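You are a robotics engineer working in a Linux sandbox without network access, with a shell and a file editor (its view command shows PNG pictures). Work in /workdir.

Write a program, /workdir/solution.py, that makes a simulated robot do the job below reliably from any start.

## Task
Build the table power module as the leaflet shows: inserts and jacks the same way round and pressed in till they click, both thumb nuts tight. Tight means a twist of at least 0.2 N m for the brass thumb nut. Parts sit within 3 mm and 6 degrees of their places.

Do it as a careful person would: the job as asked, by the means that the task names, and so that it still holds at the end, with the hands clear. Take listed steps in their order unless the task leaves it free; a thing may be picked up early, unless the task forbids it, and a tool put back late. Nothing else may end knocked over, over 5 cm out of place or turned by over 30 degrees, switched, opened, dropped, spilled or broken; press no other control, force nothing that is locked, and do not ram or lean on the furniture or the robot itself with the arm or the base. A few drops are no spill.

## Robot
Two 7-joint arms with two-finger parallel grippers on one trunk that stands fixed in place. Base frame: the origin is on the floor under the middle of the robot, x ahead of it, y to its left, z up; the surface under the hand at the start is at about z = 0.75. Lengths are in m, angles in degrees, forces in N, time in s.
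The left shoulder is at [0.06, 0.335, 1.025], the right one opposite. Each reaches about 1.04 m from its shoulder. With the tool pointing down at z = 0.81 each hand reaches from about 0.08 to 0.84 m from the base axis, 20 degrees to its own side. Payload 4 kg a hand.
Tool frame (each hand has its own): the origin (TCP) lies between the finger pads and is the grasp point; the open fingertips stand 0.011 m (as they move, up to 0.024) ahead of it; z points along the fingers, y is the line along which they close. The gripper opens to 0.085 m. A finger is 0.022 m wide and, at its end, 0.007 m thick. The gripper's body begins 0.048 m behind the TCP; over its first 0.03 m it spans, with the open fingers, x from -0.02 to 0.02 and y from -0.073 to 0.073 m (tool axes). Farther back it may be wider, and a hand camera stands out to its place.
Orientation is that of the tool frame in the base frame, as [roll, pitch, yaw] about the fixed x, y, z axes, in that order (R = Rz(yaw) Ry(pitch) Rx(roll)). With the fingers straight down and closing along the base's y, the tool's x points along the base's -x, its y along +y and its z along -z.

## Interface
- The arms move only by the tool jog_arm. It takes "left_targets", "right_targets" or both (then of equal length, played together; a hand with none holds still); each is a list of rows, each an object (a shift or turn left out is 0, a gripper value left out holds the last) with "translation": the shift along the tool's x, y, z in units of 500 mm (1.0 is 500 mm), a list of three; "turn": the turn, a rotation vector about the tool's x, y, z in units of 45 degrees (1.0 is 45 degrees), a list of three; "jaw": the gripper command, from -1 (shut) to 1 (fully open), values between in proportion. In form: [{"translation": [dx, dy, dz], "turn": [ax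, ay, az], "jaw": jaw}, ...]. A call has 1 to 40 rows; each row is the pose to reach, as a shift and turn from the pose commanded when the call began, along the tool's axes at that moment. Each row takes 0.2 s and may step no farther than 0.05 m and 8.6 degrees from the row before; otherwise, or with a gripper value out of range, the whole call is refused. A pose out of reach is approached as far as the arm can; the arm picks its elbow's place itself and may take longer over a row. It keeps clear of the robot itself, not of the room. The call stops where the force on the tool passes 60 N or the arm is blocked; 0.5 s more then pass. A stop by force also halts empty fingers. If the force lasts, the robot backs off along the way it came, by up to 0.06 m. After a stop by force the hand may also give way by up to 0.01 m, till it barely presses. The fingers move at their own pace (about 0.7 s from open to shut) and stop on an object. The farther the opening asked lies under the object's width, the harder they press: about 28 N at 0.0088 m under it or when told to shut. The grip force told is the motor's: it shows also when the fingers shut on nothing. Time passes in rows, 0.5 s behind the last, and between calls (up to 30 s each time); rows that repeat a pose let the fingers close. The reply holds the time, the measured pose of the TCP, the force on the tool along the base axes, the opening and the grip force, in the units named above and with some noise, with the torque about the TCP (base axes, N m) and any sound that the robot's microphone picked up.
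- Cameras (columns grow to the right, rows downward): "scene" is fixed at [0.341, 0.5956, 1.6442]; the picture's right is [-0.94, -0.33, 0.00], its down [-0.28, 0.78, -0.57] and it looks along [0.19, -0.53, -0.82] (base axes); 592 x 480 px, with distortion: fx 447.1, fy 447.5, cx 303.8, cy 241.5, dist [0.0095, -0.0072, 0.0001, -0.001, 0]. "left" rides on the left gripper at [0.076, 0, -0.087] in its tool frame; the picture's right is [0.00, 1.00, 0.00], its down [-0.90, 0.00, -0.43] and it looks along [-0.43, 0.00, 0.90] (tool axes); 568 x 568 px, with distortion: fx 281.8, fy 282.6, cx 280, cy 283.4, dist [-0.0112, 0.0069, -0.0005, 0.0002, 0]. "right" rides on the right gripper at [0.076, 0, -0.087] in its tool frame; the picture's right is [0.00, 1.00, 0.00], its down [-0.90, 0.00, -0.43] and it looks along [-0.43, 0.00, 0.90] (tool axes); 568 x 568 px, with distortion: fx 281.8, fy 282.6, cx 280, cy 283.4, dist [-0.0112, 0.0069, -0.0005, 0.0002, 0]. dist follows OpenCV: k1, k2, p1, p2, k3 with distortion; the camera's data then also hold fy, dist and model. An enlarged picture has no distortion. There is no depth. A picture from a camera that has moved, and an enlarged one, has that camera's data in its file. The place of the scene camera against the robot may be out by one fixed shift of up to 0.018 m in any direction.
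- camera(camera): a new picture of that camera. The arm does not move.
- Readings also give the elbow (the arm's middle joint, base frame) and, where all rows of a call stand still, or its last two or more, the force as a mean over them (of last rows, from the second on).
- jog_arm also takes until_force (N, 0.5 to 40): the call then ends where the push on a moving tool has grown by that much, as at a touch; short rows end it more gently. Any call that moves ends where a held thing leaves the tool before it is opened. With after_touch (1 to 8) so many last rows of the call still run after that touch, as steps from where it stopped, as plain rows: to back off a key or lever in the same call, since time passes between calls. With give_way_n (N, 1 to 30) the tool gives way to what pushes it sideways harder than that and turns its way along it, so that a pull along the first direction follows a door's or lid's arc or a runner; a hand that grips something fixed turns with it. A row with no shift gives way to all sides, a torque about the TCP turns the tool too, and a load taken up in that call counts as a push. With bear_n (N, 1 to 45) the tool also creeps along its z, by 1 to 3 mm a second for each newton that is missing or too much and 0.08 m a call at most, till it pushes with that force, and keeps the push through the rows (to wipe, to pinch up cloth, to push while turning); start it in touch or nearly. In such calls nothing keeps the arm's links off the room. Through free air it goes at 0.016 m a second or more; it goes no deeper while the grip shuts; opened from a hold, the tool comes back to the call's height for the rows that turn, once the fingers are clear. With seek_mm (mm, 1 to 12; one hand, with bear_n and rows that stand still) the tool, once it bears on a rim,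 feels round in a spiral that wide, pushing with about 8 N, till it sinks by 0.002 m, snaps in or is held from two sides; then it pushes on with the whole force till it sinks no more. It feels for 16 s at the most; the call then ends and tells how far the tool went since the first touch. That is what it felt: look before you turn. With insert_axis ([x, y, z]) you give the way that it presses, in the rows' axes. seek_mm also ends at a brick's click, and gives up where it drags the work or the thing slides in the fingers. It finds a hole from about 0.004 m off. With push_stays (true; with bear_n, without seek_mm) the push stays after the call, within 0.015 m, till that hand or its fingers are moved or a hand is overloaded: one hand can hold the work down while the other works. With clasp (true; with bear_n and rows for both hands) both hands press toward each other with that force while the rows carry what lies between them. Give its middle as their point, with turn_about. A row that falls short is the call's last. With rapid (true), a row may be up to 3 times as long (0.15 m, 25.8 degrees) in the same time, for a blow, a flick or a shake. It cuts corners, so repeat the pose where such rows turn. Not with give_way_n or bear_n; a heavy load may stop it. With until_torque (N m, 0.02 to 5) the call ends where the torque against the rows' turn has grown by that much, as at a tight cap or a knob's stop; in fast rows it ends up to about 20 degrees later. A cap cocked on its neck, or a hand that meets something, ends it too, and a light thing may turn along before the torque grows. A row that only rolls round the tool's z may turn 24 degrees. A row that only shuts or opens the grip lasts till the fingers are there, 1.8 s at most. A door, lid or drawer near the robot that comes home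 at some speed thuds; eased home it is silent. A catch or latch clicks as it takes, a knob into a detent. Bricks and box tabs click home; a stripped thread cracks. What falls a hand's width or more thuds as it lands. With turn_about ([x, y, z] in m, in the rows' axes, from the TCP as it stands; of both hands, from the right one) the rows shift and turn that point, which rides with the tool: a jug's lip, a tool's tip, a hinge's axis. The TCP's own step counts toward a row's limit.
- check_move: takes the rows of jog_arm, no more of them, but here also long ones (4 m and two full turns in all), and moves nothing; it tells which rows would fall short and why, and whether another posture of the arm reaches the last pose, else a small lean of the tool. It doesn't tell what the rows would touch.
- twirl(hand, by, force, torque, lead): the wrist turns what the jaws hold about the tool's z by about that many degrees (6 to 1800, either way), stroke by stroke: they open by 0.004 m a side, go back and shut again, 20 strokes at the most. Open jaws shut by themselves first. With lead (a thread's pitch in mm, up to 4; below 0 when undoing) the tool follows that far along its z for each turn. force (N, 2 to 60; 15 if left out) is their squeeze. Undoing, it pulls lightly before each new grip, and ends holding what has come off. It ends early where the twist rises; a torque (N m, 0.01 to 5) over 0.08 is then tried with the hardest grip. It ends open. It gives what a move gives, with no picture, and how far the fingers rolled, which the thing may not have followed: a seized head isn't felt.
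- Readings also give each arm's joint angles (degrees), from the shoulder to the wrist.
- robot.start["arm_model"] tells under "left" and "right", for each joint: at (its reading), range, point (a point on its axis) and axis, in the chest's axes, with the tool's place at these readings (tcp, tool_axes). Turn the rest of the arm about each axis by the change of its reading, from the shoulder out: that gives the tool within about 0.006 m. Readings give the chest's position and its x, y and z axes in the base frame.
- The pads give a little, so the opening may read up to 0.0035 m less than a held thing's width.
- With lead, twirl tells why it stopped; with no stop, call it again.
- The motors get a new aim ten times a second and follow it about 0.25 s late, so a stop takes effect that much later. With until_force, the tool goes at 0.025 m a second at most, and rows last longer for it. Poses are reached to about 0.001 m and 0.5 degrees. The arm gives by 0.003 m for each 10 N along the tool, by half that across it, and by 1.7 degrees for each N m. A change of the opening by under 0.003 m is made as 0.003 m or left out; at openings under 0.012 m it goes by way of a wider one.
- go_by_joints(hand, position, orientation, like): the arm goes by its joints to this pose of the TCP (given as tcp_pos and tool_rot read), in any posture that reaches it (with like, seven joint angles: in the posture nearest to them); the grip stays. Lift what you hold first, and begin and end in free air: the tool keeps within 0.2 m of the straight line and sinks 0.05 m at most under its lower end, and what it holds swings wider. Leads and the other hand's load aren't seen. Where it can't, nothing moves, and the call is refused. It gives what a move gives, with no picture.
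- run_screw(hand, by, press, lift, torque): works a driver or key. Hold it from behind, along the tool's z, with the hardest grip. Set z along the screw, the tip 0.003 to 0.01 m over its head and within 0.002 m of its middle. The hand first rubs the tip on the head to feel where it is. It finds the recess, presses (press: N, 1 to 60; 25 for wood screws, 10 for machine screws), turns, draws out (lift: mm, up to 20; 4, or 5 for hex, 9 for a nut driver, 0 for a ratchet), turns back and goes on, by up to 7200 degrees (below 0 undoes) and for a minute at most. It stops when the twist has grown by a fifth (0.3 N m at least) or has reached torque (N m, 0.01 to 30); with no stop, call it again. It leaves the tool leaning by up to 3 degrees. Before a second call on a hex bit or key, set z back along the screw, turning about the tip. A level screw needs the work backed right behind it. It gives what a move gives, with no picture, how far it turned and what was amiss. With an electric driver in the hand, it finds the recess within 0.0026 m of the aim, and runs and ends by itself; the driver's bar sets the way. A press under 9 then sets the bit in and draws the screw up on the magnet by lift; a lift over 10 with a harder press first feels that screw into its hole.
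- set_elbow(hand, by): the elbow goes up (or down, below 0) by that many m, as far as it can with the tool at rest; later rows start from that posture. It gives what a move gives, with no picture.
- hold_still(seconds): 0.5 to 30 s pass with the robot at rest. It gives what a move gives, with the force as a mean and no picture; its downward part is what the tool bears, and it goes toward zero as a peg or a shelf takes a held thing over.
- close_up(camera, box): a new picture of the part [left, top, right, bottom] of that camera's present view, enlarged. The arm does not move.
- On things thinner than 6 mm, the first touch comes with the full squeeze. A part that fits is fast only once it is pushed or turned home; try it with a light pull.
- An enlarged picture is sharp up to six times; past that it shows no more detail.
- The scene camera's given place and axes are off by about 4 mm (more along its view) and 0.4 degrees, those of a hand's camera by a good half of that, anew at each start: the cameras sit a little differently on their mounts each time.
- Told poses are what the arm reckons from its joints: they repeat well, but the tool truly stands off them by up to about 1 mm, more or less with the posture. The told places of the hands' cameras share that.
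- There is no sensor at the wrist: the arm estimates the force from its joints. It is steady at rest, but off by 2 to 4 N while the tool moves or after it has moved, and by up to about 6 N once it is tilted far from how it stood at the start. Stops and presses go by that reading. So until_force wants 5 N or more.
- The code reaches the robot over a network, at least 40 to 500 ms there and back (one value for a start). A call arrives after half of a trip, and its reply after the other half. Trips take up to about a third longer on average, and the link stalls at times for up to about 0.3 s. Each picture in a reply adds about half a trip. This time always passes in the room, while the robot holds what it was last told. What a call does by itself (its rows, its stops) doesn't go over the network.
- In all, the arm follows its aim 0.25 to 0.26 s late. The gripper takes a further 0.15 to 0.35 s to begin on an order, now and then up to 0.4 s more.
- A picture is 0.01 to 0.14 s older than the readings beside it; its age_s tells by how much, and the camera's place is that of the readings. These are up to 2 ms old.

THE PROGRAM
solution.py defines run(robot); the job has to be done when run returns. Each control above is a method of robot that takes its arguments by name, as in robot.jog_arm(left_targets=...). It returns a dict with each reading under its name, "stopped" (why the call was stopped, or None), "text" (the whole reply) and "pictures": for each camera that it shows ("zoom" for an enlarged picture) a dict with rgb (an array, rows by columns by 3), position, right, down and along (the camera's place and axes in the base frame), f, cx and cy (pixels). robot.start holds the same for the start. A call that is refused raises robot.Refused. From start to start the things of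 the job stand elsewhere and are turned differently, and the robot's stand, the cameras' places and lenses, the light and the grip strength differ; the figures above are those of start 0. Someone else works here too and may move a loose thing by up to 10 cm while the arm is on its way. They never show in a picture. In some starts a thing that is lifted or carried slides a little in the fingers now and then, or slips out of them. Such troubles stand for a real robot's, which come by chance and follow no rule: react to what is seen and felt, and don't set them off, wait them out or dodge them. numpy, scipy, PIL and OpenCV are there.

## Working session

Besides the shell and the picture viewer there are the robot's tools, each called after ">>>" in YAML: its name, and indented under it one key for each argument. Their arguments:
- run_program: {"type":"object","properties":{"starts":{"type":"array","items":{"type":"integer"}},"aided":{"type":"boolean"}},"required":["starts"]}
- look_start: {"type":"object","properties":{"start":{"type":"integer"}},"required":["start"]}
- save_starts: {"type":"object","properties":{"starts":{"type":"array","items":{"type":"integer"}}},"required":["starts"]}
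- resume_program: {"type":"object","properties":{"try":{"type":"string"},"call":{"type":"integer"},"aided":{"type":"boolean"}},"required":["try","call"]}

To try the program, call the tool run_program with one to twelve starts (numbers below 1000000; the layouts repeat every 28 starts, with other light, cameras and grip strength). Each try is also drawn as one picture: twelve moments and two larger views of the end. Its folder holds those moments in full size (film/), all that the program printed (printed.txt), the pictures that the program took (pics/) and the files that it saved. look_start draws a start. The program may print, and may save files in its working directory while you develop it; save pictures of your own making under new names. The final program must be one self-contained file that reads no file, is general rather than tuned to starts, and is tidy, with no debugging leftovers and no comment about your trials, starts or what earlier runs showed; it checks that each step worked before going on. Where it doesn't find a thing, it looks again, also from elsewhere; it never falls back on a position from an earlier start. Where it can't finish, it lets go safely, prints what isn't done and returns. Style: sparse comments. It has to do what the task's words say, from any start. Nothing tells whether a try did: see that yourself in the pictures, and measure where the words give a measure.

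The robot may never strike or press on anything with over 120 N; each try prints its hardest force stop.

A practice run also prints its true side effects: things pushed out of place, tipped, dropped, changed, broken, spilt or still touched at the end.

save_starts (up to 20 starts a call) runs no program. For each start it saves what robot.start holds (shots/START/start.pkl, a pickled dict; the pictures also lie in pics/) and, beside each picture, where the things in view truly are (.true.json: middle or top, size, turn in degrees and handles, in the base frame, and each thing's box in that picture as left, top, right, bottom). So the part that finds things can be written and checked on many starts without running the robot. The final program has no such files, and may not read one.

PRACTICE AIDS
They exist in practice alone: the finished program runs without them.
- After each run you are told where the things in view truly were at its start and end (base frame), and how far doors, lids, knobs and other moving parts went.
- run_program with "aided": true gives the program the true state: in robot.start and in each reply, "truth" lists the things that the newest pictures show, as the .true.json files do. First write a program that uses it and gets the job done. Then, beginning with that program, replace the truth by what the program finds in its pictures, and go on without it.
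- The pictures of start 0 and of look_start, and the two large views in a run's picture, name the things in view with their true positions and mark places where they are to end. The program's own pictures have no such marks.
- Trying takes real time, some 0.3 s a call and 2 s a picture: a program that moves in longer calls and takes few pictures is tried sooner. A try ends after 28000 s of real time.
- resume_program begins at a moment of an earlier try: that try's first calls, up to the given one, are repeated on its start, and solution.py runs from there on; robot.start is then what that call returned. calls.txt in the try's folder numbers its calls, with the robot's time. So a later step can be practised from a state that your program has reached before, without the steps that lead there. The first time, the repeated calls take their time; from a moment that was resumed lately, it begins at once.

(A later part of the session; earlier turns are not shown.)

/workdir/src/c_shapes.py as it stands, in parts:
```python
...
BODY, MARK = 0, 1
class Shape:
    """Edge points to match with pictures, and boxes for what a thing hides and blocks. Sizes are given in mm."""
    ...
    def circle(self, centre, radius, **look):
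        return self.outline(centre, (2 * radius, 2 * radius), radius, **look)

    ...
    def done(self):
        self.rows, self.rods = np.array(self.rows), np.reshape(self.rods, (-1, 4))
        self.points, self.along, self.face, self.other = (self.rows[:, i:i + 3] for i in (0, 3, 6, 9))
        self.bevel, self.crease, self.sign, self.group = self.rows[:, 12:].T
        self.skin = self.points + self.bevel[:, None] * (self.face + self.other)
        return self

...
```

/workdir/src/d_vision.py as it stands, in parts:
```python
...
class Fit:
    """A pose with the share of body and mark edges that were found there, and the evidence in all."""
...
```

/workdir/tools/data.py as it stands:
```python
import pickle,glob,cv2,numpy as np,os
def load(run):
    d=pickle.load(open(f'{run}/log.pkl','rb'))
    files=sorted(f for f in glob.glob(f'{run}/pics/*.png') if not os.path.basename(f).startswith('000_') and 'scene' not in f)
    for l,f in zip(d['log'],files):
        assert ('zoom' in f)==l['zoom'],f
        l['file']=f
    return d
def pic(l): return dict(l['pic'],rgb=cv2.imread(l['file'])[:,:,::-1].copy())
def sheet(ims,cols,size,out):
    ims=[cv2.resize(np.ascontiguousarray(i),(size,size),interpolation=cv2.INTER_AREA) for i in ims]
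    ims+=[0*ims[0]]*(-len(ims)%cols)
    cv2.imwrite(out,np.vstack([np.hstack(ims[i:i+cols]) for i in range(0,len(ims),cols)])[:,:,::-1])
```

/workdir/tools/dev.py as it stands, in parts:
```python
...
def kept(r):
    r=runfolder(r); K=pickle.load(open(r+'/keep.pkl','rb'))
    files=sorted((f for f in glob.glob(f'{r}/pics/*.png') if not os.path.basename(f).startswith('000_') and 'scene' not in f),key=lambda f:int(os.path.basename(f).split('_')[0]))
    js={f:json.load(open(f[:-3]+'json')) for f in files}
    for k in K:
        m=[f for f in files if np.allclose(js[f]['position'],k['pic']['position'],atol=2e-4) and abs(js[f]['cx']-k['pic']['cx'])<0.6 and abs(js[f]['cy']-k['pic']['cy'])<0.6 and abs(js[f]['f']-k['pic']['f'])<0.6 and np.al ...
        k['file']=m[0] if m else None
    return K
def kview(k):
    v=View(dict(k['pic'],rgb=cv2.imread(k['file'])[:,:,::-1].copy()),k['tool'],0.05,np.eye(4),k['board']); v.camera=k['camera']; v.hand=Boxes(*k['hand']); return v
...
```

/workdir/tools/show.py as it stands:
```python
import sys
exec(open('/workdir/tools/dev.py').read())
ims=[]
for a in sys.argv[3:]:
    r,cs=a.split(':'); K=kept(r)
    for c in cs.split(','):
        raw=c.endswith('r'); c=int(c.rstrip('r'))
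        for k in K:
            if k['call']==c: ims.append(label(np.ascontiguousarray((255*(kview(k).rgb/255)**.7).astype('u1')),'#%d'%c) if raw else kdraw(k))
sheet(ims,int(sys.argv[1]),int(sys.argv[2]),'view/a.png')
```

>>> run_program:
  starts: [266,267,268,269,270,271,272,273]

```text
start 266: the program ran to its end; ended at 1111 s after 593 calls; force stops 0; side effects: none; picture: runs/029_start266/film.png
truly, at the start (base frame, m): face frame middle [0.542, 0.0, 0.764], turned -90.0 degrees; switch insert middle [0.606, -0.32, 0.777], turned -29.0 degrees; socket insert middle [0.493, 0.241, 0.777], turned -92.0 degrees; socket insert middle [0.765, 0.354, 0.777], turned -36.0 degrees; socket insert middle [0.615, 0.269, 0.777], turned 148.0 degrees; charger insert middle [0.532, 0.36, 0.777], turned -44.0 degrees; data insert middle [0.696, -0.243, 0.777], turned 79.0 degrees; yellow data jack middle [0.746, 0.014, 0.765], turned 66.0 degrees; green data jack middle [0.676, -0.419, 0.758], turned -90.0 degrees; brass thumb nut middle [0.622, 0.414, 0.763], turned 174.0 degrees; brass thumb nut middle [0.78, -0.145, 0.765], turned 58.0 degrees; power module channel middle [0.657, 0.009, 0.791], turned -90.0 degrees; green work board middle [0.647, 0.0, 0.754], turned -90.0 degrees
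truly, at the end (base frame, m): face frame middle [0.712, -0.006, 0.782], turned -90.0 degrees; switch insert middle [0.658, 0.12, 0.789], turned -90.0 degrees; socket insert middle [0.658, 0.072, 0.789], turned -90.0 degrees; socket insert middle [0.658, -0.024, 0.789], turned -90.0 degrees; socket insert middle [0.658, 0.024, 0.789], turned -90.0 degrees; charger insert middle [0.658, -0.072, 0.789], turned -90.0 degrees; data insert middle [0.658, -0.12, 0.789], turned -90.0 degrees; yellow data jack middle [0.658, -0.109, 0.806], turned -89.0 degrees; green data jack middle [0.658, -0.13, 0.806], turned -90.0 degrees; brass thumb nut middle [0.622, 0.414, 0.763], turned 174.0 degrees; brass thumb nut middle [0.434, 0.14, 0.757], turned 88.0 degrees; power module channel middle [0.658, 0.009, 0.791], turned -90.0 degrees; green work board middle [0.647, 0.0, 0.754], turned -90.0 degrees; power module leaflet middle [0.907, 0.0, 0.883], turned -90.0 degrees
Trying again: the socket insert slipped out
Trying again: the socket insert slipped out
Trying again: the charger insert slipped out
Trying again: the data insert slipped out
Trying again: the yellow jack slipped out
Trying again: the face frame slipped out
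Trying again: no way was found to take the face frame
Trying again: no way was found to take the face frame
Trying again: no way was found to take the face frame
Trying again: no way was found to take the face frame
Trying again: no way was found to take the face frame
Trying again: no way was found to take the face frame
Trying again: no way was found to take the face frame
Stopped: the face frame could not be fitted
Not done: face frame, thumb nut, thumb nut

start 267: the program ran to its end; ended at 1198 s after 608 calls; force stops 0; side effects: pm nut0 on the floor; picture: runs/029_start267/film.png
truly, at the start (base frame, m): face frame middle [0.438, 0.032, 0.764], turned -108.0 degrees; switch insert middle [0.562, -0.363, 0.775], turned -17.0 degrees; socket insert middle [0.649, 0.326, 0.777], turned 16.0 degrees; socket insert middle [0.717, 0.181, 0.777], turned 1.0 degrees; socket insert middle [0.457, 0.299, 0.777], turned -43.0 degrees; charger insert middle [0.504, 0.442, 0.777], turned -79.0 degrees; data insert middle [0.715, -0.294, 0.777], turned -2.0 degrees; yellow data jack middle [0.685, -0.191, 0.765], turned 21.0 degrees; green data jack middle [0.608, -0.154, 0.765], turned 179.0 degrees; brass thumb nut middle [0.721, 0.238, 0.765], turned -156.0 degrees; brass thumb nut middle [0.446, -0.202, 0.765], turned 35.0 degrees; power module channel middle [0.607, 0.059, 0.791], turned -90.0 degrees; green work board middle [0.597, 0.05, 0.754], turned -90.0 degrees
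truly, at the end (base frame, m): face frame middle [0.607, 0.048, 0.802], turned 90.0 degrees; switch insert middle [0.608, 0.169, 0.789], turned -90.0 degrees; socket insert middle [0.607, 0.025, 0.789], turned -90.0 degrees; socket insert middle [0.607, 0.121, 0.789], turned -90.0 degrees; socket insert middle [0.607, 0.073, 0.789], turned -90.0 degrees; charger insert middle [0.607, -0.023, 0.789], turned -90.0 degrees; data insert middle [0.606, -0.071, 0.789], turned -90.0 degrees; yellow data jack middle [0.606, -0.061, 0.806], turned -91.0 degrees; green data jack middle [0.606, -0.082, 0.806], turned -90.0 degrees; brass thumb nut middle [0.608, 0.213, 0.815], turned 34.0 degrees; power module channel middle [0.607, 0.058, 0.791], turned -90.0 degrees; green work board middle [0.598, 0.049, 0.754], turned -90.0 degrees; power module leaflet middle [0.857, 0.05, 0.883], turned -90.0 degrees
Trying again: the switch insert slipped out
Trying again: the socket insert slipped out
Trying again: the charger insert slipped out
Trying again: the face frame slipped out
Trying again: the thumb nut was missed
Trying again: the thumb nut slipped out
Trying again: the thumb nut was not found
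Trying again: the thumb nut was not found
Stopped: the thumb nut could not be fitted
Not done: thumb nut

start 268: the program ran to its end; ended at 1234 s after 529 calls; force stops 0; side effects: none; picture: runs/029_start268/film.png
truly, at the start (base frame, m): face frame middle [0.542, 0.05, 0.764], turned -90.0 degrees; switch insert middle [0.652, -0.326, 0.777], turned 130.0 degrees; socket insert middle [0.533, 0.332, 0.777], turned 156.0 degrees; socket insert middle [0.751, 0.133, 0.777], turned -157.0 degrees; socket insert middle [0.517, 0.415, 0.777], turned 176.0 degrees; charger insert middle [0.737, 0.381, 0.777], turned 35.0 degrees; data insert middle [0.608, -0.179, 0.777], turned 114.0 degrees; yellow data jack middle [0.784, -0.012, 0.765], turned 39.0 degrees; green data jack middle [0.585, -0.371, 0.758], turned -94.0 degrees; brass thumb nut middle [0.668, 0.408, 0.765], turned 163.0 degrees; brass thumb nut middle [0.739, -0.055, 0.765], turned -25.0 degrees; power module channel middle [0.657, 0.059, 0.791], turned -90.0 degrees; green work board middle [0.647, 0.05, 0.754], turned -90.0 degrees
truly, at the end (base frame, m): face frame middle [0.657, 0.05, 0.802], turned -90.0 degrees; switch insert middle [0.658, 0.17, 0.789], turned -90.0 degrees; socket insert middle [0.657, 0.026, 0.789], turned -90.0 degrees; socket insert middle [0.657, 0.074, 0.789], turned -90.0 degrees; socket insert middle [0.657, 0.122, 0.789], turned -90.0 degrees; charger insert middle [0.657, -0.022, 0.789], turned -90.0 degrees; data insert middle [0.656, -0.07, 0.789], turned -90.0 degrees; yellow data jack middle [0.656, -0.059, 0.806], turned -92.0 degrees; green data jack middle [0.656, -0.08, 0.806], turned -91.0 degrees; brass thumb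 nut middle [0.658, 0.214, 0.815], turned -110.0 degrees; brass thumb nut middle [0.656, -0.114, 0.815], turned -49.0 degrees; power module channel middle [0.657, 0.059, 0.791], turned -90.0 degrees; green work board middle [0.647, 0.05, 0.754], turned -90.0 degrees; power module leaflet middle [0.907, 0.05, 0.883], turned -90.0 degrees
Trying again: the socket insert slipped out
Trying again: the socket insert slipped out
Trying again: the thumb nut slipped out
The module is built.

start 269: the program ran to its end; ended at 471 s after 223 calls; force stops 0; side effects: none; picture: runs/029_start269/film.png
truly, at the start (base frame, m): face frame middle [0.435, 0.05, 0.763], turned -117.0 degrees; switch insert middle [0.718, -0.043, 0.777], turned 69.0 degrees; socket insert middle [0.706, 0.348, 0.777], turned -11.0 degrees; socket insert middle [0.659, 0.478, 0.777], turned 79.0 degrees; socket insert middle [0.715, 0.222, 0.777], turned 2.0 degrees; charger insert middle [0.733, 0.444, 0.777], turned 149.0 degrees; data insert middle [0.529, -0.177, 0.777], turned 179.0 degrees; yellow data jack middle [0.732, 0.04, 0.765], turned -153.0 degrees; green data jack middle [0.722, -0.27, 0.765], turned -126.0 degrees; brass thumb nut middle [0.601, 0.44, 0.765], turned 94.0 degrees; brass thumb nut middle [0.736, -0.21, 0.765], turned -48.0 degrees; power module channel middle [0.607, 0.109, 0.791], turned -90.0 degrees; green work board middle [0.597, 0.1, 0.754], turned -90.0 degrees; power module leaflet middle [0.857, 0.1, 0.883], turned -90.0 degrees; wireless charging pad middle [0.61, -0.525, 0.755], turned -90.0 degrees
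truly, at the end (base frame, m): face frame middle [0.435, 0.05, 0.763], turned -117.0 degrees; switch insert middle [0.608, 0.22, 0.789], turned -90.0 degrees; socket insert middle [0.608, 0.172, 0.789], turned -90.0 degrees; socket insert middle [0.608, 0.074, 0.808], turned -90.0 degrees; socket insert middle [0.607, 0.124, 0.789], turned -90.0 degrees; charger insert middle [0.733, 0.444, 0.777], turned 149.0 degrees; data insert middle [0.529, -0.177, 0.777], turned 179.0 degrees; yellow data jack middle [0.732, 0.039, 0.765], turned -156.0 degrees; green data jack middle [0.722, -0.271, 0.765], turned -133.0 degrees; brass thumb nut middle [0.601, 0.44, 0.765], turned 94.0 degrees; brass thumb nut middle [0.736, -0.21, 0.765], turned -48.0 degrees; power module channel middle [0.607, 0.109, 0.791], turned -90.0 degrees; green work board middle [0.597, 0.1, 0.754], turned -90.0 degrees; power module leaflet middle [0.857, 0.1, 0.883], turned -90.0 degrees
Trying again: the left arm was stopped: stopped in row 9 (left hand): the held thing left the tool; the commanded pose is now the measured one
While freeing the left hand: the socket insert slipped out
Trying again: the socket insert slipped out
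Trying again: the socket insert was not found
Trying again: the socket insert was not found
Stopped: the socket insert could not be fitted
Not done: socket insert, charger insert, data insert, yellow jack, green jack, face frame, thumb nut, thumb nut

start 270: the program ran to its end; ended at 1615 s after 762 calls; force stops 0; side effects: none; picture: runs/029_start270/film.png
truly, at the start (base frame, m): face frame middle [0.492, 0.05, 0.764], turned -90.0 degrees; switch insert middle [0.699, -0.066, 0.777], turned 158.0 degrees; socket insert middle [0.509, 0.319, 0.777], turned 3.0 degrees; socket insert middle [0.664, 0.298, 0.777], turned -37.0 degrees; socket insert middle [0.644, 0.39, 0.777], turned 173.0 degrees; charger insert middle [0.715, 0.382, 0.777], turned 136.0 degrees; data insert middle [0.705, 0.011, 0.777], turned 70.0 degrees; yellow data jack middle [0.513, -0.283, 0.765], turned -39.0 degrees; green data jack middle [0.716, -0.31, 0.765], turned 169.0 degrees; brass thumb nut middle [0.726, 0.457, 0.761], turned -32.0 degrees; brass thumb nut middle [0.525, -0.217, 0.765], turned 35.0 degrees; power module channel middle [0.607, 0.059, 0.791], turned -90.0 degrees; green work board middle [0.597, 0.05, 0.754], turned -90.0 degrees
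truly, at the end (base frame, m): face frame middle [0.599, 0.05, 0.802], turned 92.0 degrees; switch insert middle [0.596, 0.17, 0.789], turned -88.0 degrees; socket insert middle [0.597, 0.122, 0.789], turned -88.0 degrees; socket insert middle [0.6, 0.026, 0.789], turned -88.0 degrees; socket insert middle [0.599, 0.074, 0.789], turned -88.0 degrees; charger insert middle [0.602, -0.022, 0.789], turned -88.0 degrees; data insert middle [0.603, -0.07, 0.789], turned -88.0 degrees; yellow data jack middle [0.603, -0.059, 0.806], turned -88.0 degrees; green data jack middle [0.603, -0.08, 0.806], turned -88.0 degrees; brass thumb nut middle [0.604, -0.114, 0.815], turned 148.0 degrees; brass thumb nut middle [0.595, 0.214, 0.815], turned 36.0 degrees; power module channel middle [0.599, 0.059, 0.791], turned -88.0 degrees; green work board middle [0.597, 0.05, 0.754], turned -90.0 degrees; power module leaflet middle [0.857, 0.05, 0.883], turned -90.0 degrees
Trying again: the switch insert slipped out
Trying again: the left arm was stopped: stopped in row 15 (left hand): the held thing left the tool; the commanded pose is now the measured one
While freeing the left hand: the switch insert slipped out
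Trying again: the socket insert slipped out
Trying again: the socket insert slipped out
Trying again: the charger insert slipped out
Trying again: the data insert slipped out
Trying again: the face frame slipped out
Trying again: the right arm was stopped: stopped in row 5 (right hand): the held thing left the tool; the commanded pose is now the measured one
While freeing the right hand: the thumb nut slipped out
The module is built.

start 271: the program ran to its end; ended at 1132 s after 623 calls; force stops 0; side effects: none; picture: runs/029_start271/film.png
truly, at the start (base frame, m): face frame middle [0.492, 0.0, 0.764], turned -90.0 degrees; switch insert middle [0.651, -0.238, 0.777], turned -157.0 degrees; socket insert middle [0.709, 0.217, 0.777], turned 33.0 degrees; socket insert middle [0.696, 0.317, 0.777], turned -81.0 degrees; socket insert middle [0.611, 0.319, 0.777], turned -56.0 degrees; charger insert middle [0.525, 0.342, 0.777], turned -177.0 degrees; data insert middle [0.467, -0.299, 0.777], turned -162.0 degrees; yellow data jack middle [0.562, -0.32, 0.765], turned -176.0 degrees; green data jack middle [0.568, -0.411, 0.762], turned -90.0 degrees; brass thumb nut middle [0.732, 0.408, 0.762], turned 7.0 degrees; brass thumb nut middle [0.716, -0.302, 0.765], turned -167.0 degrees; power module channel middle [0.607, 0.009, 0.791], turned -90.0 degrees; green work board middle [0.597, 0.0, 0.754], turned -90.0 degrees
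truly, at the end (base frame, m): face frame middle [0.607, 0.0, 0.802], turned -90.0 degrees; switch insert middle [0.608, 0.12, 0.789], turned -90.0 degrees; socket insert middle [0.608, -0.024, 0.789], turned -90.0 degrees; socket insert middle [0.608, 0.024, 0.789], turned -90.0 degrees; socket insert middle [0.608, 0.072, 0.789], turned -90.0 degrees; charger insert middle [0.608, -0.072, 0.789], turned -90.0 degrees; data insert middle [0.608, -0.12, 0.789], turned -90.0 degrees; yellow data jack middle [0.608, -0.11, 0.806], turned -91.0 degrees; green data jack middle [0.608, -0.131, 0.806], turned -90.0 degrees; brass thumb nut middle [0.608, -0.165, 0.815], turned 158.0 degrees; brass thumb nut middle [0.608, 0.164, 0.815], turned -104.0 degrees; power module channel middle [0.608, 0.009, 0.791], turned -90.0 degrees; green work board middle [0.598, 0.0, 0.754], turned -90.0 degrees; power module leaflet middle [0.857, 0.0, 0.883], turned -90.0 degrees; tea towel middle [0.696, 0.715, 0.753], its own corners [[0.57, 0.815, 0.751], [0.569, 0.809, 0.753], [0.577, 0.81, 0.754], [0.58, 0.813, 0.757]], 26% lying open
Trying again: the socket insert slipped out
Trying again: the yellow jack slipped out
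Trying again: the green jack slipped out
Trying again: the face frame slipped out
Trying again: the thumb nut slipped out
Trying again: the thumb nut slipped out
Stopped: the thumb nut could not be fitted
Not done: thumb nut

start 272: the program ran to its end; ended at 1207 s after 678 calls; force stops 0; side effects: none; picture: runs/029_start272/film.png
truly, at the start (base frame, m): face frame middle [0.485, 0.219, 0.763], turned 109.0 degrees; switch insert middle [0.642, -0.202, 0.777], turned -20.0 degrees; socket insert middle [0.757, 0.12, 0.777], turned -65.0 degrees; socket insert middle [0.718, 0.462, 0.774], turned 96.0 degrees; socket insert middle [0.618, 0.359, 0.777], turned -162.0 degrees; charger insert middle [0.603, 0.461, 0.775], turned 112.0 degrees; data insert middle [0.553, -0.118, 0.777], turned 152.0 degrees; yellow data jack middle [0.523, -0.263, 0.765], turned -128.0 degrees; green data jack middle [0.773, -0.034, 0.765], turned -95.0 degrees; brass thumb nut middle [0.711, 0.373, 0.765], turned 126.0 degrees; brass thumb nut middle [0.78, -0.272, 0.765], turned -167.0 degrees; power module channel middle [0.657, 0.059, 0.791], turned -90.0 degrees; green work board middle [0.647, 0.05, 0.754], turned -90.0 degrees
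truly, at the end (base frame, m): face frame middle [0.657, 0.05, 0.802], turned -90.0 degrees; switch insert middle [0.657, 0.17, 0.789], turned -90.0 degrees; socket insert middle [0.657, 0.026, 0.789], turned -90.0 degrees; socket insert middle [0.657, 0.074, 0.789], turned -90.0 degrees; socket insert middle [0.657, 0.122, 0.789], turned -90.0 degrees; charger insert middle [0.657, -0.022, 0.789], turned -90.0 degrees; data insert middle [0.657, -0.07, 0.789], turned -90.0 degrees; yellow data jack middle [0.657, -0.059, 0.806], turned -90.0 degrees; green data jack middle [0.657, -0.08, 0.806], turned -90.0 degrees; brass thumb nut middle [0.657, 0.214, 0.815], turned -81.0 degrees; brass thumb nut middle [0.658, -0.114, 0.815], turned 134.0 degrees; power module channel middle [0.657, 0.059, 0.791], turned -90.0 degrees; green work board middle [0.647, 0.05, 0.754], turned -90.0 degrees; power module leaflet middle [0.907, 0.05, 0.883], turned -90.0 degrees
Trying again: the switch insert slipped out
Trying again: the socket insert was missed
Trying again: the yellow jack slipped out
Trying again: the green jack slipped out
Trying again: the face frame slipped out
Trying again: the thumb nut slipped out
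Trying again: the thumb nut slipped out
Stopped: the thumb nut could not be fitted
Not done: thumb nut

start 273: the program ran to its end; ended at 987 s after 483 calls; force stops 0; side effects: none; picture: runs/029_start273/film.png
truly, at the start (base frame, m): face frame middle [0.542, 0.05, 0.764], turned -90.0 degrees; switch insert middle [0.756, -0.326, 0.777], turned -32.0 degrees; socket insert middle [0.571, 0.379, 0.777], turned -10.0 degrees; socket insert middle [0.531, 0.461, 0.775], turned 30.0 degrees; socket insert middle [0.762, 0.218, 0.777], turned -97.0 degrees; charger insert middle [0.751, 0.412, 0.777], turned 80.0 degrees; data insert middle [0.812, -0.207, 0.775], turned -10.0 degrees; yellow data jack middle [0.692, -0.309, 0.765], turned -105.0 degrees; green data jack middle [0.702, -0.195, 0.765], turned 71.0 degrees; brass thumb nut middle [0.509, 0.277, 0.765], turned 75.0 degrees; brass thumb nut middle [0.572, -0.19, 0.765], turned -15.0 degrees; power module channel middle [0.657, 0.059, 0.791], turned -90.0 degrees; green work board middle [0.647, 0.05, 0.754], turned -90.0 degrees
truly, at the end (base frame, m): face frame middle [0.657, 0.05, 0.802], turned -90.0 degrees; switch insert middle [0.658, 0.17, 0.789], turned -90.0 degrees; socket insert middle [0.658, 0.122, 0.789], turned -90.0 degrees; socket insert middle [0.657, 0.074, 0.789], turned -90.0 degrees; socket insert middle [0.657, 0.026, 0.789], turned -90.0 degrees; charger insert middle [0.657, -0.022, 0.789], turned -90.0 degrees; data insert middle [0.656, -0.07, 0.789], turned -90.0 degrees; yellow data jack middle [0.656, -0.059, 0.806], turned -91.0 degrees; green data jack middle [0.656, -0.08, 0.806], turned -91.0 degrees; brass thumb nut middle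 [0.658, 0.214, 0.815], turned 51.0 degrees; brass thumb nut middle [0.656, -0.114, 0.815], turned -34.0 degrees; power module channel middle [0.657, 0.059, 0.791], turned -90.0 degrees; green work board middle [0.647, 0.05, 0.754], turned -90.0 degrees; power module leaflet middle [0.907, 0.05, 0.883], turned -90.0 degrees
Trying again: the green jack slipped out
Trying again: the face frame slipped out
Trying again: the thumb nut slipped out
The module is built.
```

```bash
cd /workdir; for s in 271 272; do echo == $s; awk '/FORCED DROP thumb/{c++} c>=2' runs/029_start$s/log.txt | grep -vE "register|stroke|held \[|jog_arm \[.stopped" | sed -E 's/ +/ /g' | cut -c1-120 | head -18; done; echo == 270; grep -E "register \[" runs/029_start270/log.txt | sed -E 's/ +/ /g' | awk '{k=int($5/3); print $2,$4,$5,$6,$8,$9}' | sed -n '1,100p' | awk '{gsub(/\[/,"",$2); if(NR==1||($2-p)^2>6)print; p=$2}' | head; grep -h "BY JOINTS\|EXC\|pop\|crack" runs/029*/log.txt | cut -c1-80
```

```text
== 271
 897 #455 FORCED DROP thumb nut [ 30.25 -122.89 85.53]
 901 #458 TROUBLE the thumb nut slipped out
 904 #461 inspect thumb nut [-0. 0. 6.85] body 0.17 mark 0.00 ev -37 0.0
 912 #464 examine thumb nut [ 687.69 -139.39 765.5 ] tilt 0 body 0.77 mark 0.42 ev 54 0.9474
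 917 #467 examine thumb nut [ 690.14 -138.44 765.5 ] tilt 0 body 0.81 mark 0.35 ev 57 0.9679
 917 #467 plan thumb nut right final tilts 0 0 cost -0.0 0.013 [17. 62. 0. 51. 0. 66. -4.]
 925 #470 grip 0.0255 0.026 [-0.12 0.34 0.41] 40.8
 931 #476 lowered [ 0.84 -0.17 5.81] [ 0.1 -0.14 0.31] [0. 0.1 0.6]
 935 #481 inspect thumb nut [-0.01 0.21 -5.91] body 0.88 mark 0.01 ev 60 None
 938 #484 examine thumb nut [ 605.26 -164.3 815.5 ] tilt 0 body 0.71 mark 0.06 ev 40 0.9968
 943 #487 examine thumb nut [ 607.32 -161.39 815.5 ] tilt 0 body 0.81 mark 0.06 ev 52 0.9854
 943 #487 plan thumb nut right final tilts 0 0 cost -0.0 0.013 [18. 47. 0. 75. 0. 58. 42.]
 952 #490 grip 0.0251 0.026 [-0.66 0.48 0.11] 41.0
 953 #491 pull 4.4 [ 0.6 -1.9 -2.8]
 959 #498 lowered [0.47 0.21 5.4 ] [-0.15 -0.15 0.11] [-0.6 1.4 0.3]
 964 #503 inspect thumb nut [0.01 0. 6.69] body 0.25 mark 0.23 ev -23 0.7141
 968 #506 examine thumb nut [ 605.92 -165.16 815.5 ] tilt 0 body 0.72 mark 0.32 ev 46 0.9592
 973 #509 examine thumb nut [ 607.31 -162.35 815.5 ] tilt 0 body 0.81 mark 0.03 ev 51 0.9948
== 272
 957 #497 FORCED DROP thumb nut [ -11.83 -156.49 86.68]
 961 #500 TROUBLE the thumb nut slipped out
 964 #503 inspect thumb nut [-0. 0.01 -0.73] body 0.13 mark 0.58 ev -34 0.0
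 967 #506 examine thumb nut [585.52 -54.05 765.5 ] tilt 0 body 0.80 mark 0.36 ev 57 0.9738
 971 #509 examine thumb nut [584.14 -52.48 765.5 ] tilt 180 body 0.72 mark 0.78 ev 55 0.982
 971 #509 other view thumb nut False
 979 #513 examine thumb nut [582.53 -50.57 765.5 ] tilt 0 body 0.84 mark 0.02 ev 56 1.0
 982 #516 examine thumb nut [583.95 -52. 765.5 ] tilt 180 body 0.71 mark 0.81 ev 54 0.9784
 982 #516 other view thumb nut False
 992 #521 examine thumb nut [585.68 -54.24 765.5 ] tilt 0 body 0.87 mark 0.02 ev 59 1.0
 992 #521 plan thumb nut right final tilts 0 0 cost 0.2 0.013 [ 28. 54. 0. 71. 0. 55. -43.]
1002 #525 grip 0.0253 0.026 [-0.1 -0.84 0.51] 40.9
1010 #532 lowered [ 0.72 0.4 15.55] [-0.14 -0. -0.05] [-1.3 1.6 -0.3]
1012 #533 nudged [ 1.52 0.8 15.55] [-2.8 -0.2 9.3]
1014 #535 > jog_arm ['the right tool went since the first touch: [0.0013, -0.0028, -0.016]', 'stopped in row 8 (right ha
1019 #535 sought [ 2.22 -2. -0.45] [-0.6 2.1 0.3]
1024 #540 inspect thumb nut [ 0. -0.38 -5.83] body 0.83 mark 0.01 ev 54 None
1027 #543 examine thumb nut [ 657.35 -113.58 815.5 ] tilt 0 body 0.74 mark 0.44 ev 50 0.9559
== 270
#56 607.81 50.12 796.43] 0.67 0.85
#150 600.38 50.27 796.21] 0.63 0.86
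```

```bash
cd /workdir && python3 tools/show.py 6 266 029_start271:464r,464,467r,467,481r,481 029_start272:506,509,513,516,521,540; sed -E 's/ +/ /g' runs/029_start270/log.txt | awk '{n=substr($2,2)+0} n>=56&&n<=150' | grep -vE "examine|held|  is| is " | cut -c1-125 | head -30
```

```text
 112 #56 register [607.81 50.12 796.43] 0.2464 0.67 0.85
 112 #56 inspect switch insert [ 0. 0.03 -2.04] body 0.36 mark 0.04 ev -87 0.0
 121 #62 other view switch insert True
 144 #70 > set_elbow ['left hand out of reach, approached as far as the arm can: row 1']
 147 #72 plan switch insert left [382.81 0. 772.5 ] tilts 45 45 cost 22.9 0.013 [ -3. 54. 0. 90. -82. 36. 127.]
 154 #74 > set_elbow ['left hand out of reach, approached as far as the arm can: row 1']
 164 #77 grip 0.0452 0.045 [-0.35 0.29 -0.08] 38.4
 174 #81 put [382.55 -0.07 773.28] [-0.25 -0.07 0.78] [-0.3 1.4 1.3]
 186 #88 plan switch insert left [ 382.81 -140. 769. ] tilts 40 50 cost 12.5 0.013 [ 24. 56. 0. 84. -34. 69. -35.]
 194 #91 grip 0.0448 0.045 [ 0.02 -0.4 -0.58] 38.3
 199 #93 FREE the switch insert slipped out
 201 #97 rejected
 215 #102 other view switch insert True
 235 #111 plan switch insert right [382.81 140. 769. ] tilts 40 50 cost 12.4 0.013 [ 10. 53. 0. 92. -18. 73. -17.]
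 243 #114 grip 0.0448 0.045 [0.09 0.36 0.15] 38.7
 250 #117 > set_elbow ['right hand out of reach, approached as far as the arm can: row 1']
 257 #120 put [383.31 139.95 769.56] [ 0.51 -0.05 0.56] [ 0.5 -0.4 -0.8]
 270 #127 plan switch insert left final tilts 0 0 cost 1.9 0.013 [ 31. 32. 0. 119. -0. 30. -2.]
 277 #130 grip 0.0448 0.045 [ 0.53 -0.38 -1.17] 38.4
 282 #133 > set_elbow ['left hand out of reach, approached as far as the arm can: row 1']
 284 #136 register [607.58 50.06 795.81] 0.1578 0.58 0.83
 287 #138 > jog_arm ["stopped in row 7 (left hand): the force on the tool changed by as much as was asked; the commanded pose
 289 #139 > jog_arm ["stopped in row 4 (left hand): the force on the tool changed by as much as was asked; the commanded pose
 290 #139 lowered [ 0.67 -0.15 24.33] [-0.2 0.1 -0.06] [-1.7 1.1 1. ]
 293 #140 nudged [ 0.07 0.05 16.93] [ 0.2 1.4 -1.5]
 293 #141 > jog_arm ['the left tool went since the first touch: [-0.0106, -0.0021, -0.0035]']
 311 #141 sought [-10.03 -1.95 -1.67] [ 0.5 1.1 11.3]
 315 #143 pressed [595.3 168.5 817.8] [-10.3 2.6 28.3] 0
 317 #144 pressed [595.4 168.5 817.8] [-10.9 3.3 34.7] 0
 319 #146 > jog_arm ['heard: snap']
```

View /workdir/view/a.png

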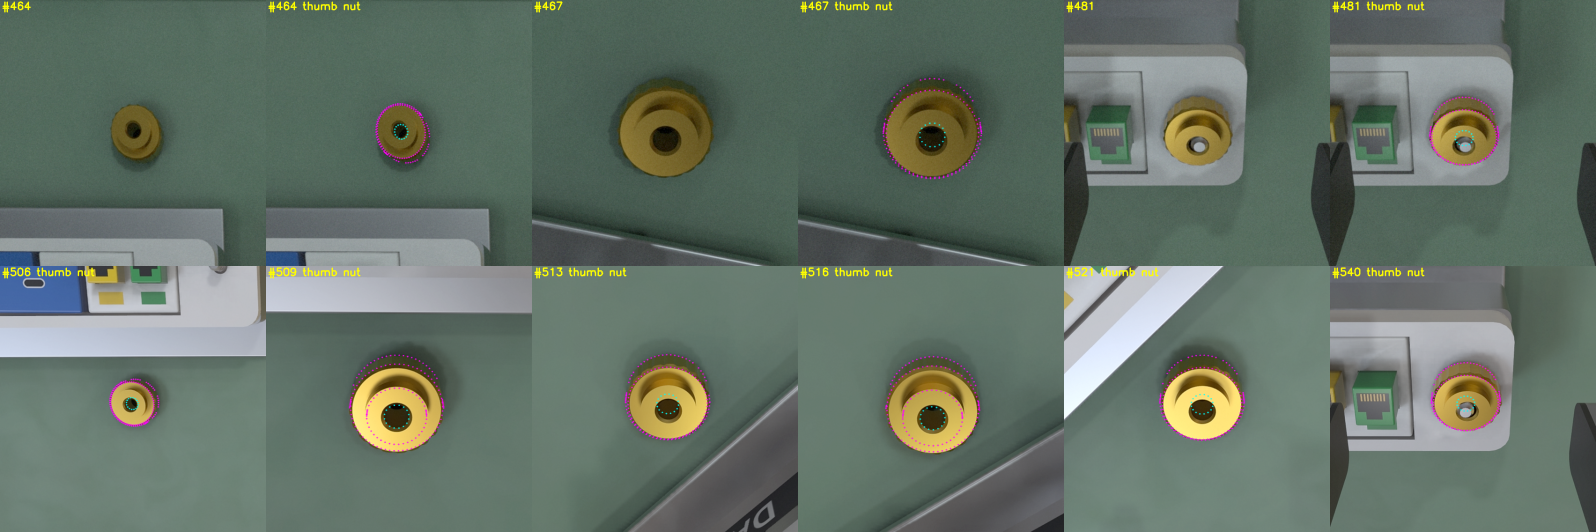

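```bash
cd /workdir && awk '/FORCED DROP/{c++} c>=1' runs/029_start269/log.txt | grep -E "FORCED|inspect|examine socket|examine data|rejected|TROUBLE" | tail -22 | head -14| sed -E 's/ +/ /g' | cut -c1-110; cat > /tmp/t2.py <<'E'
exec(open('/workdir/tools/dev.py').read())
def ring(r,z,sign=0):
    return Shape('f','yellow',(26,26,15),0.8).circle((0,0,z),r,face=-1,sign=sign,group=MARK).done()
for k in kept('029_start272'):
    if k['call'] in(509,516) and k['shape']=='thumb nut':
        v=kview(k)
        for z,R in((-7.5,np.arange(3,5.2,.3)),(-7.5,np.arange(7.1,9.3,.3)),(-1.2,np.arange(11.6,13.7,.3)),(6.5,np.arange(11.6,13.7,.3))):
            print(k['call'],z,R[0],np.array([Fit(ring(r,z),k['T'],[v]).mark for r in R]))
E
python3 /tmp/t2.py
```

```text
 383 #194 rejected
 403 #198 examine socket insert [606.61 124.12 791.14] tilt 5 body 0.84 mark 0.90 ev 139 None
 403 #198 rejected
 403 #199 examine socket insert [611.19 169.11 799.25] tilt 11 body 0.81 mark 0.83 ev 134 None
 403 #199 rejected
 403 #200 examine socket insert [613.28 212.32 830.36] tilt 87 body 0.84 mark 0.00 ev 75 0.0218
 403 #200 rejected
 403 #201 examine socket insert [609.49 228.92 867.28] tilt 78 body 0.64 mark 0.00 ev 44 0.5733
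 403 #201 rejected
 435 #211 examine socket insert [ 605.96 -491.42 775.62] tilt 85 body 0.24 mark 0.00 ev -29 0.9622
 435 #211 rejected
 435 #212 examine socket insert [ 653.34 -543.19 779.57] tilt 117 body 0.39 mark 0.00 ev -1 0.2344
 435 #212 rejected
 435 #213 examine socket insert [ 587.67 -498.18 817.27] tilt 89 body 0.29 mark 0.00 ev -20 0.9988
509 -7.5 3.0 [0.7  0.78 0.84 0.89 0.98 0.74 0.28 0.05]
509 -7.5 7.1 [0.06 0.05 0.06 0.36 0.5  0.5  0.35 0.17]
509 -1.2 11.6 [0.48 0.58 0.66 0.87 0.92 0.7  0.4 ]
509 6.5 11.6 [0.23 0.31 0.44 0.47 0.5  0.44 0.42]
516 -7.5 3.0 [0.65 0.78 0.92 0.8  0.95 0.68 0.36 0.08]
516 -7.5 7.1 [0.05 0.02 0.11 0.38 0.46 0.49 0.28 0.22]
516 -1.2 11.6 [0.53 0.52 0.51 0.82 0.96 0.83 0.48]
516 6.5 11.6 [0.26 0.32 0.42 0.47 0.47 0.35 0.3 ]
```

```bash
cd /workdir && awk '/FORCED DROP/{c++} c>=1' runs/029_start269/log.txt | grep -E "FORCED|inspect|examine socket|rejected|TROUBLE" | head -14| sed -E 's/ +/ /g' | cut -c1-110; c=$(awk '/FORCED DROP/{c++} c>=1' runs/029_start269/log.txt | grep -E "inspect|examine socket" | head -6 | sed -E 's/.*#([0-9]+) .*/\1/' | paste -sd,); python3 tools/show.py 6 266 029_start269:$c
```

```text
 242 #136 FORCED DROP socket insert [ 3.21 -17.66 67.9 ]
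 246 #139 TROUBLE the socket insert slipped out
 251 #143 inspect socket insert [ 0. 0.01 -1.94] body 0.14 mark 0.04 ev -87 0.8499
 268 #152 examine socket insert [607.47 124.15 791.58] tilt 4 body 0.78 mark 0.91 ev 150 None
 268 #152 rejected
 268 #153 examine socket insert [611.34 169.17 799.29] tilt 11 body 0.79 mark 0.84 ev 133 None
 268 #153 rejected
 268 #154 examine socket insert [622.12 209.82 853. ] tilt 78 body 0.83 mark 0.00 ev 70 0.25
 268 #154 rejected
 268 #155 rejected
 301 #159 examine socket insert [608.89 66.72 819.36] tilt 93 body 0.74 mark 0.00 ev 57 1.0
 301 #159 rejected
 301 #160 examine socket insert [606.38 24.54 779.23] tilt 89 body 0.95 mark 0.00 ev 85 0.7094
 301 #160 rejected
```

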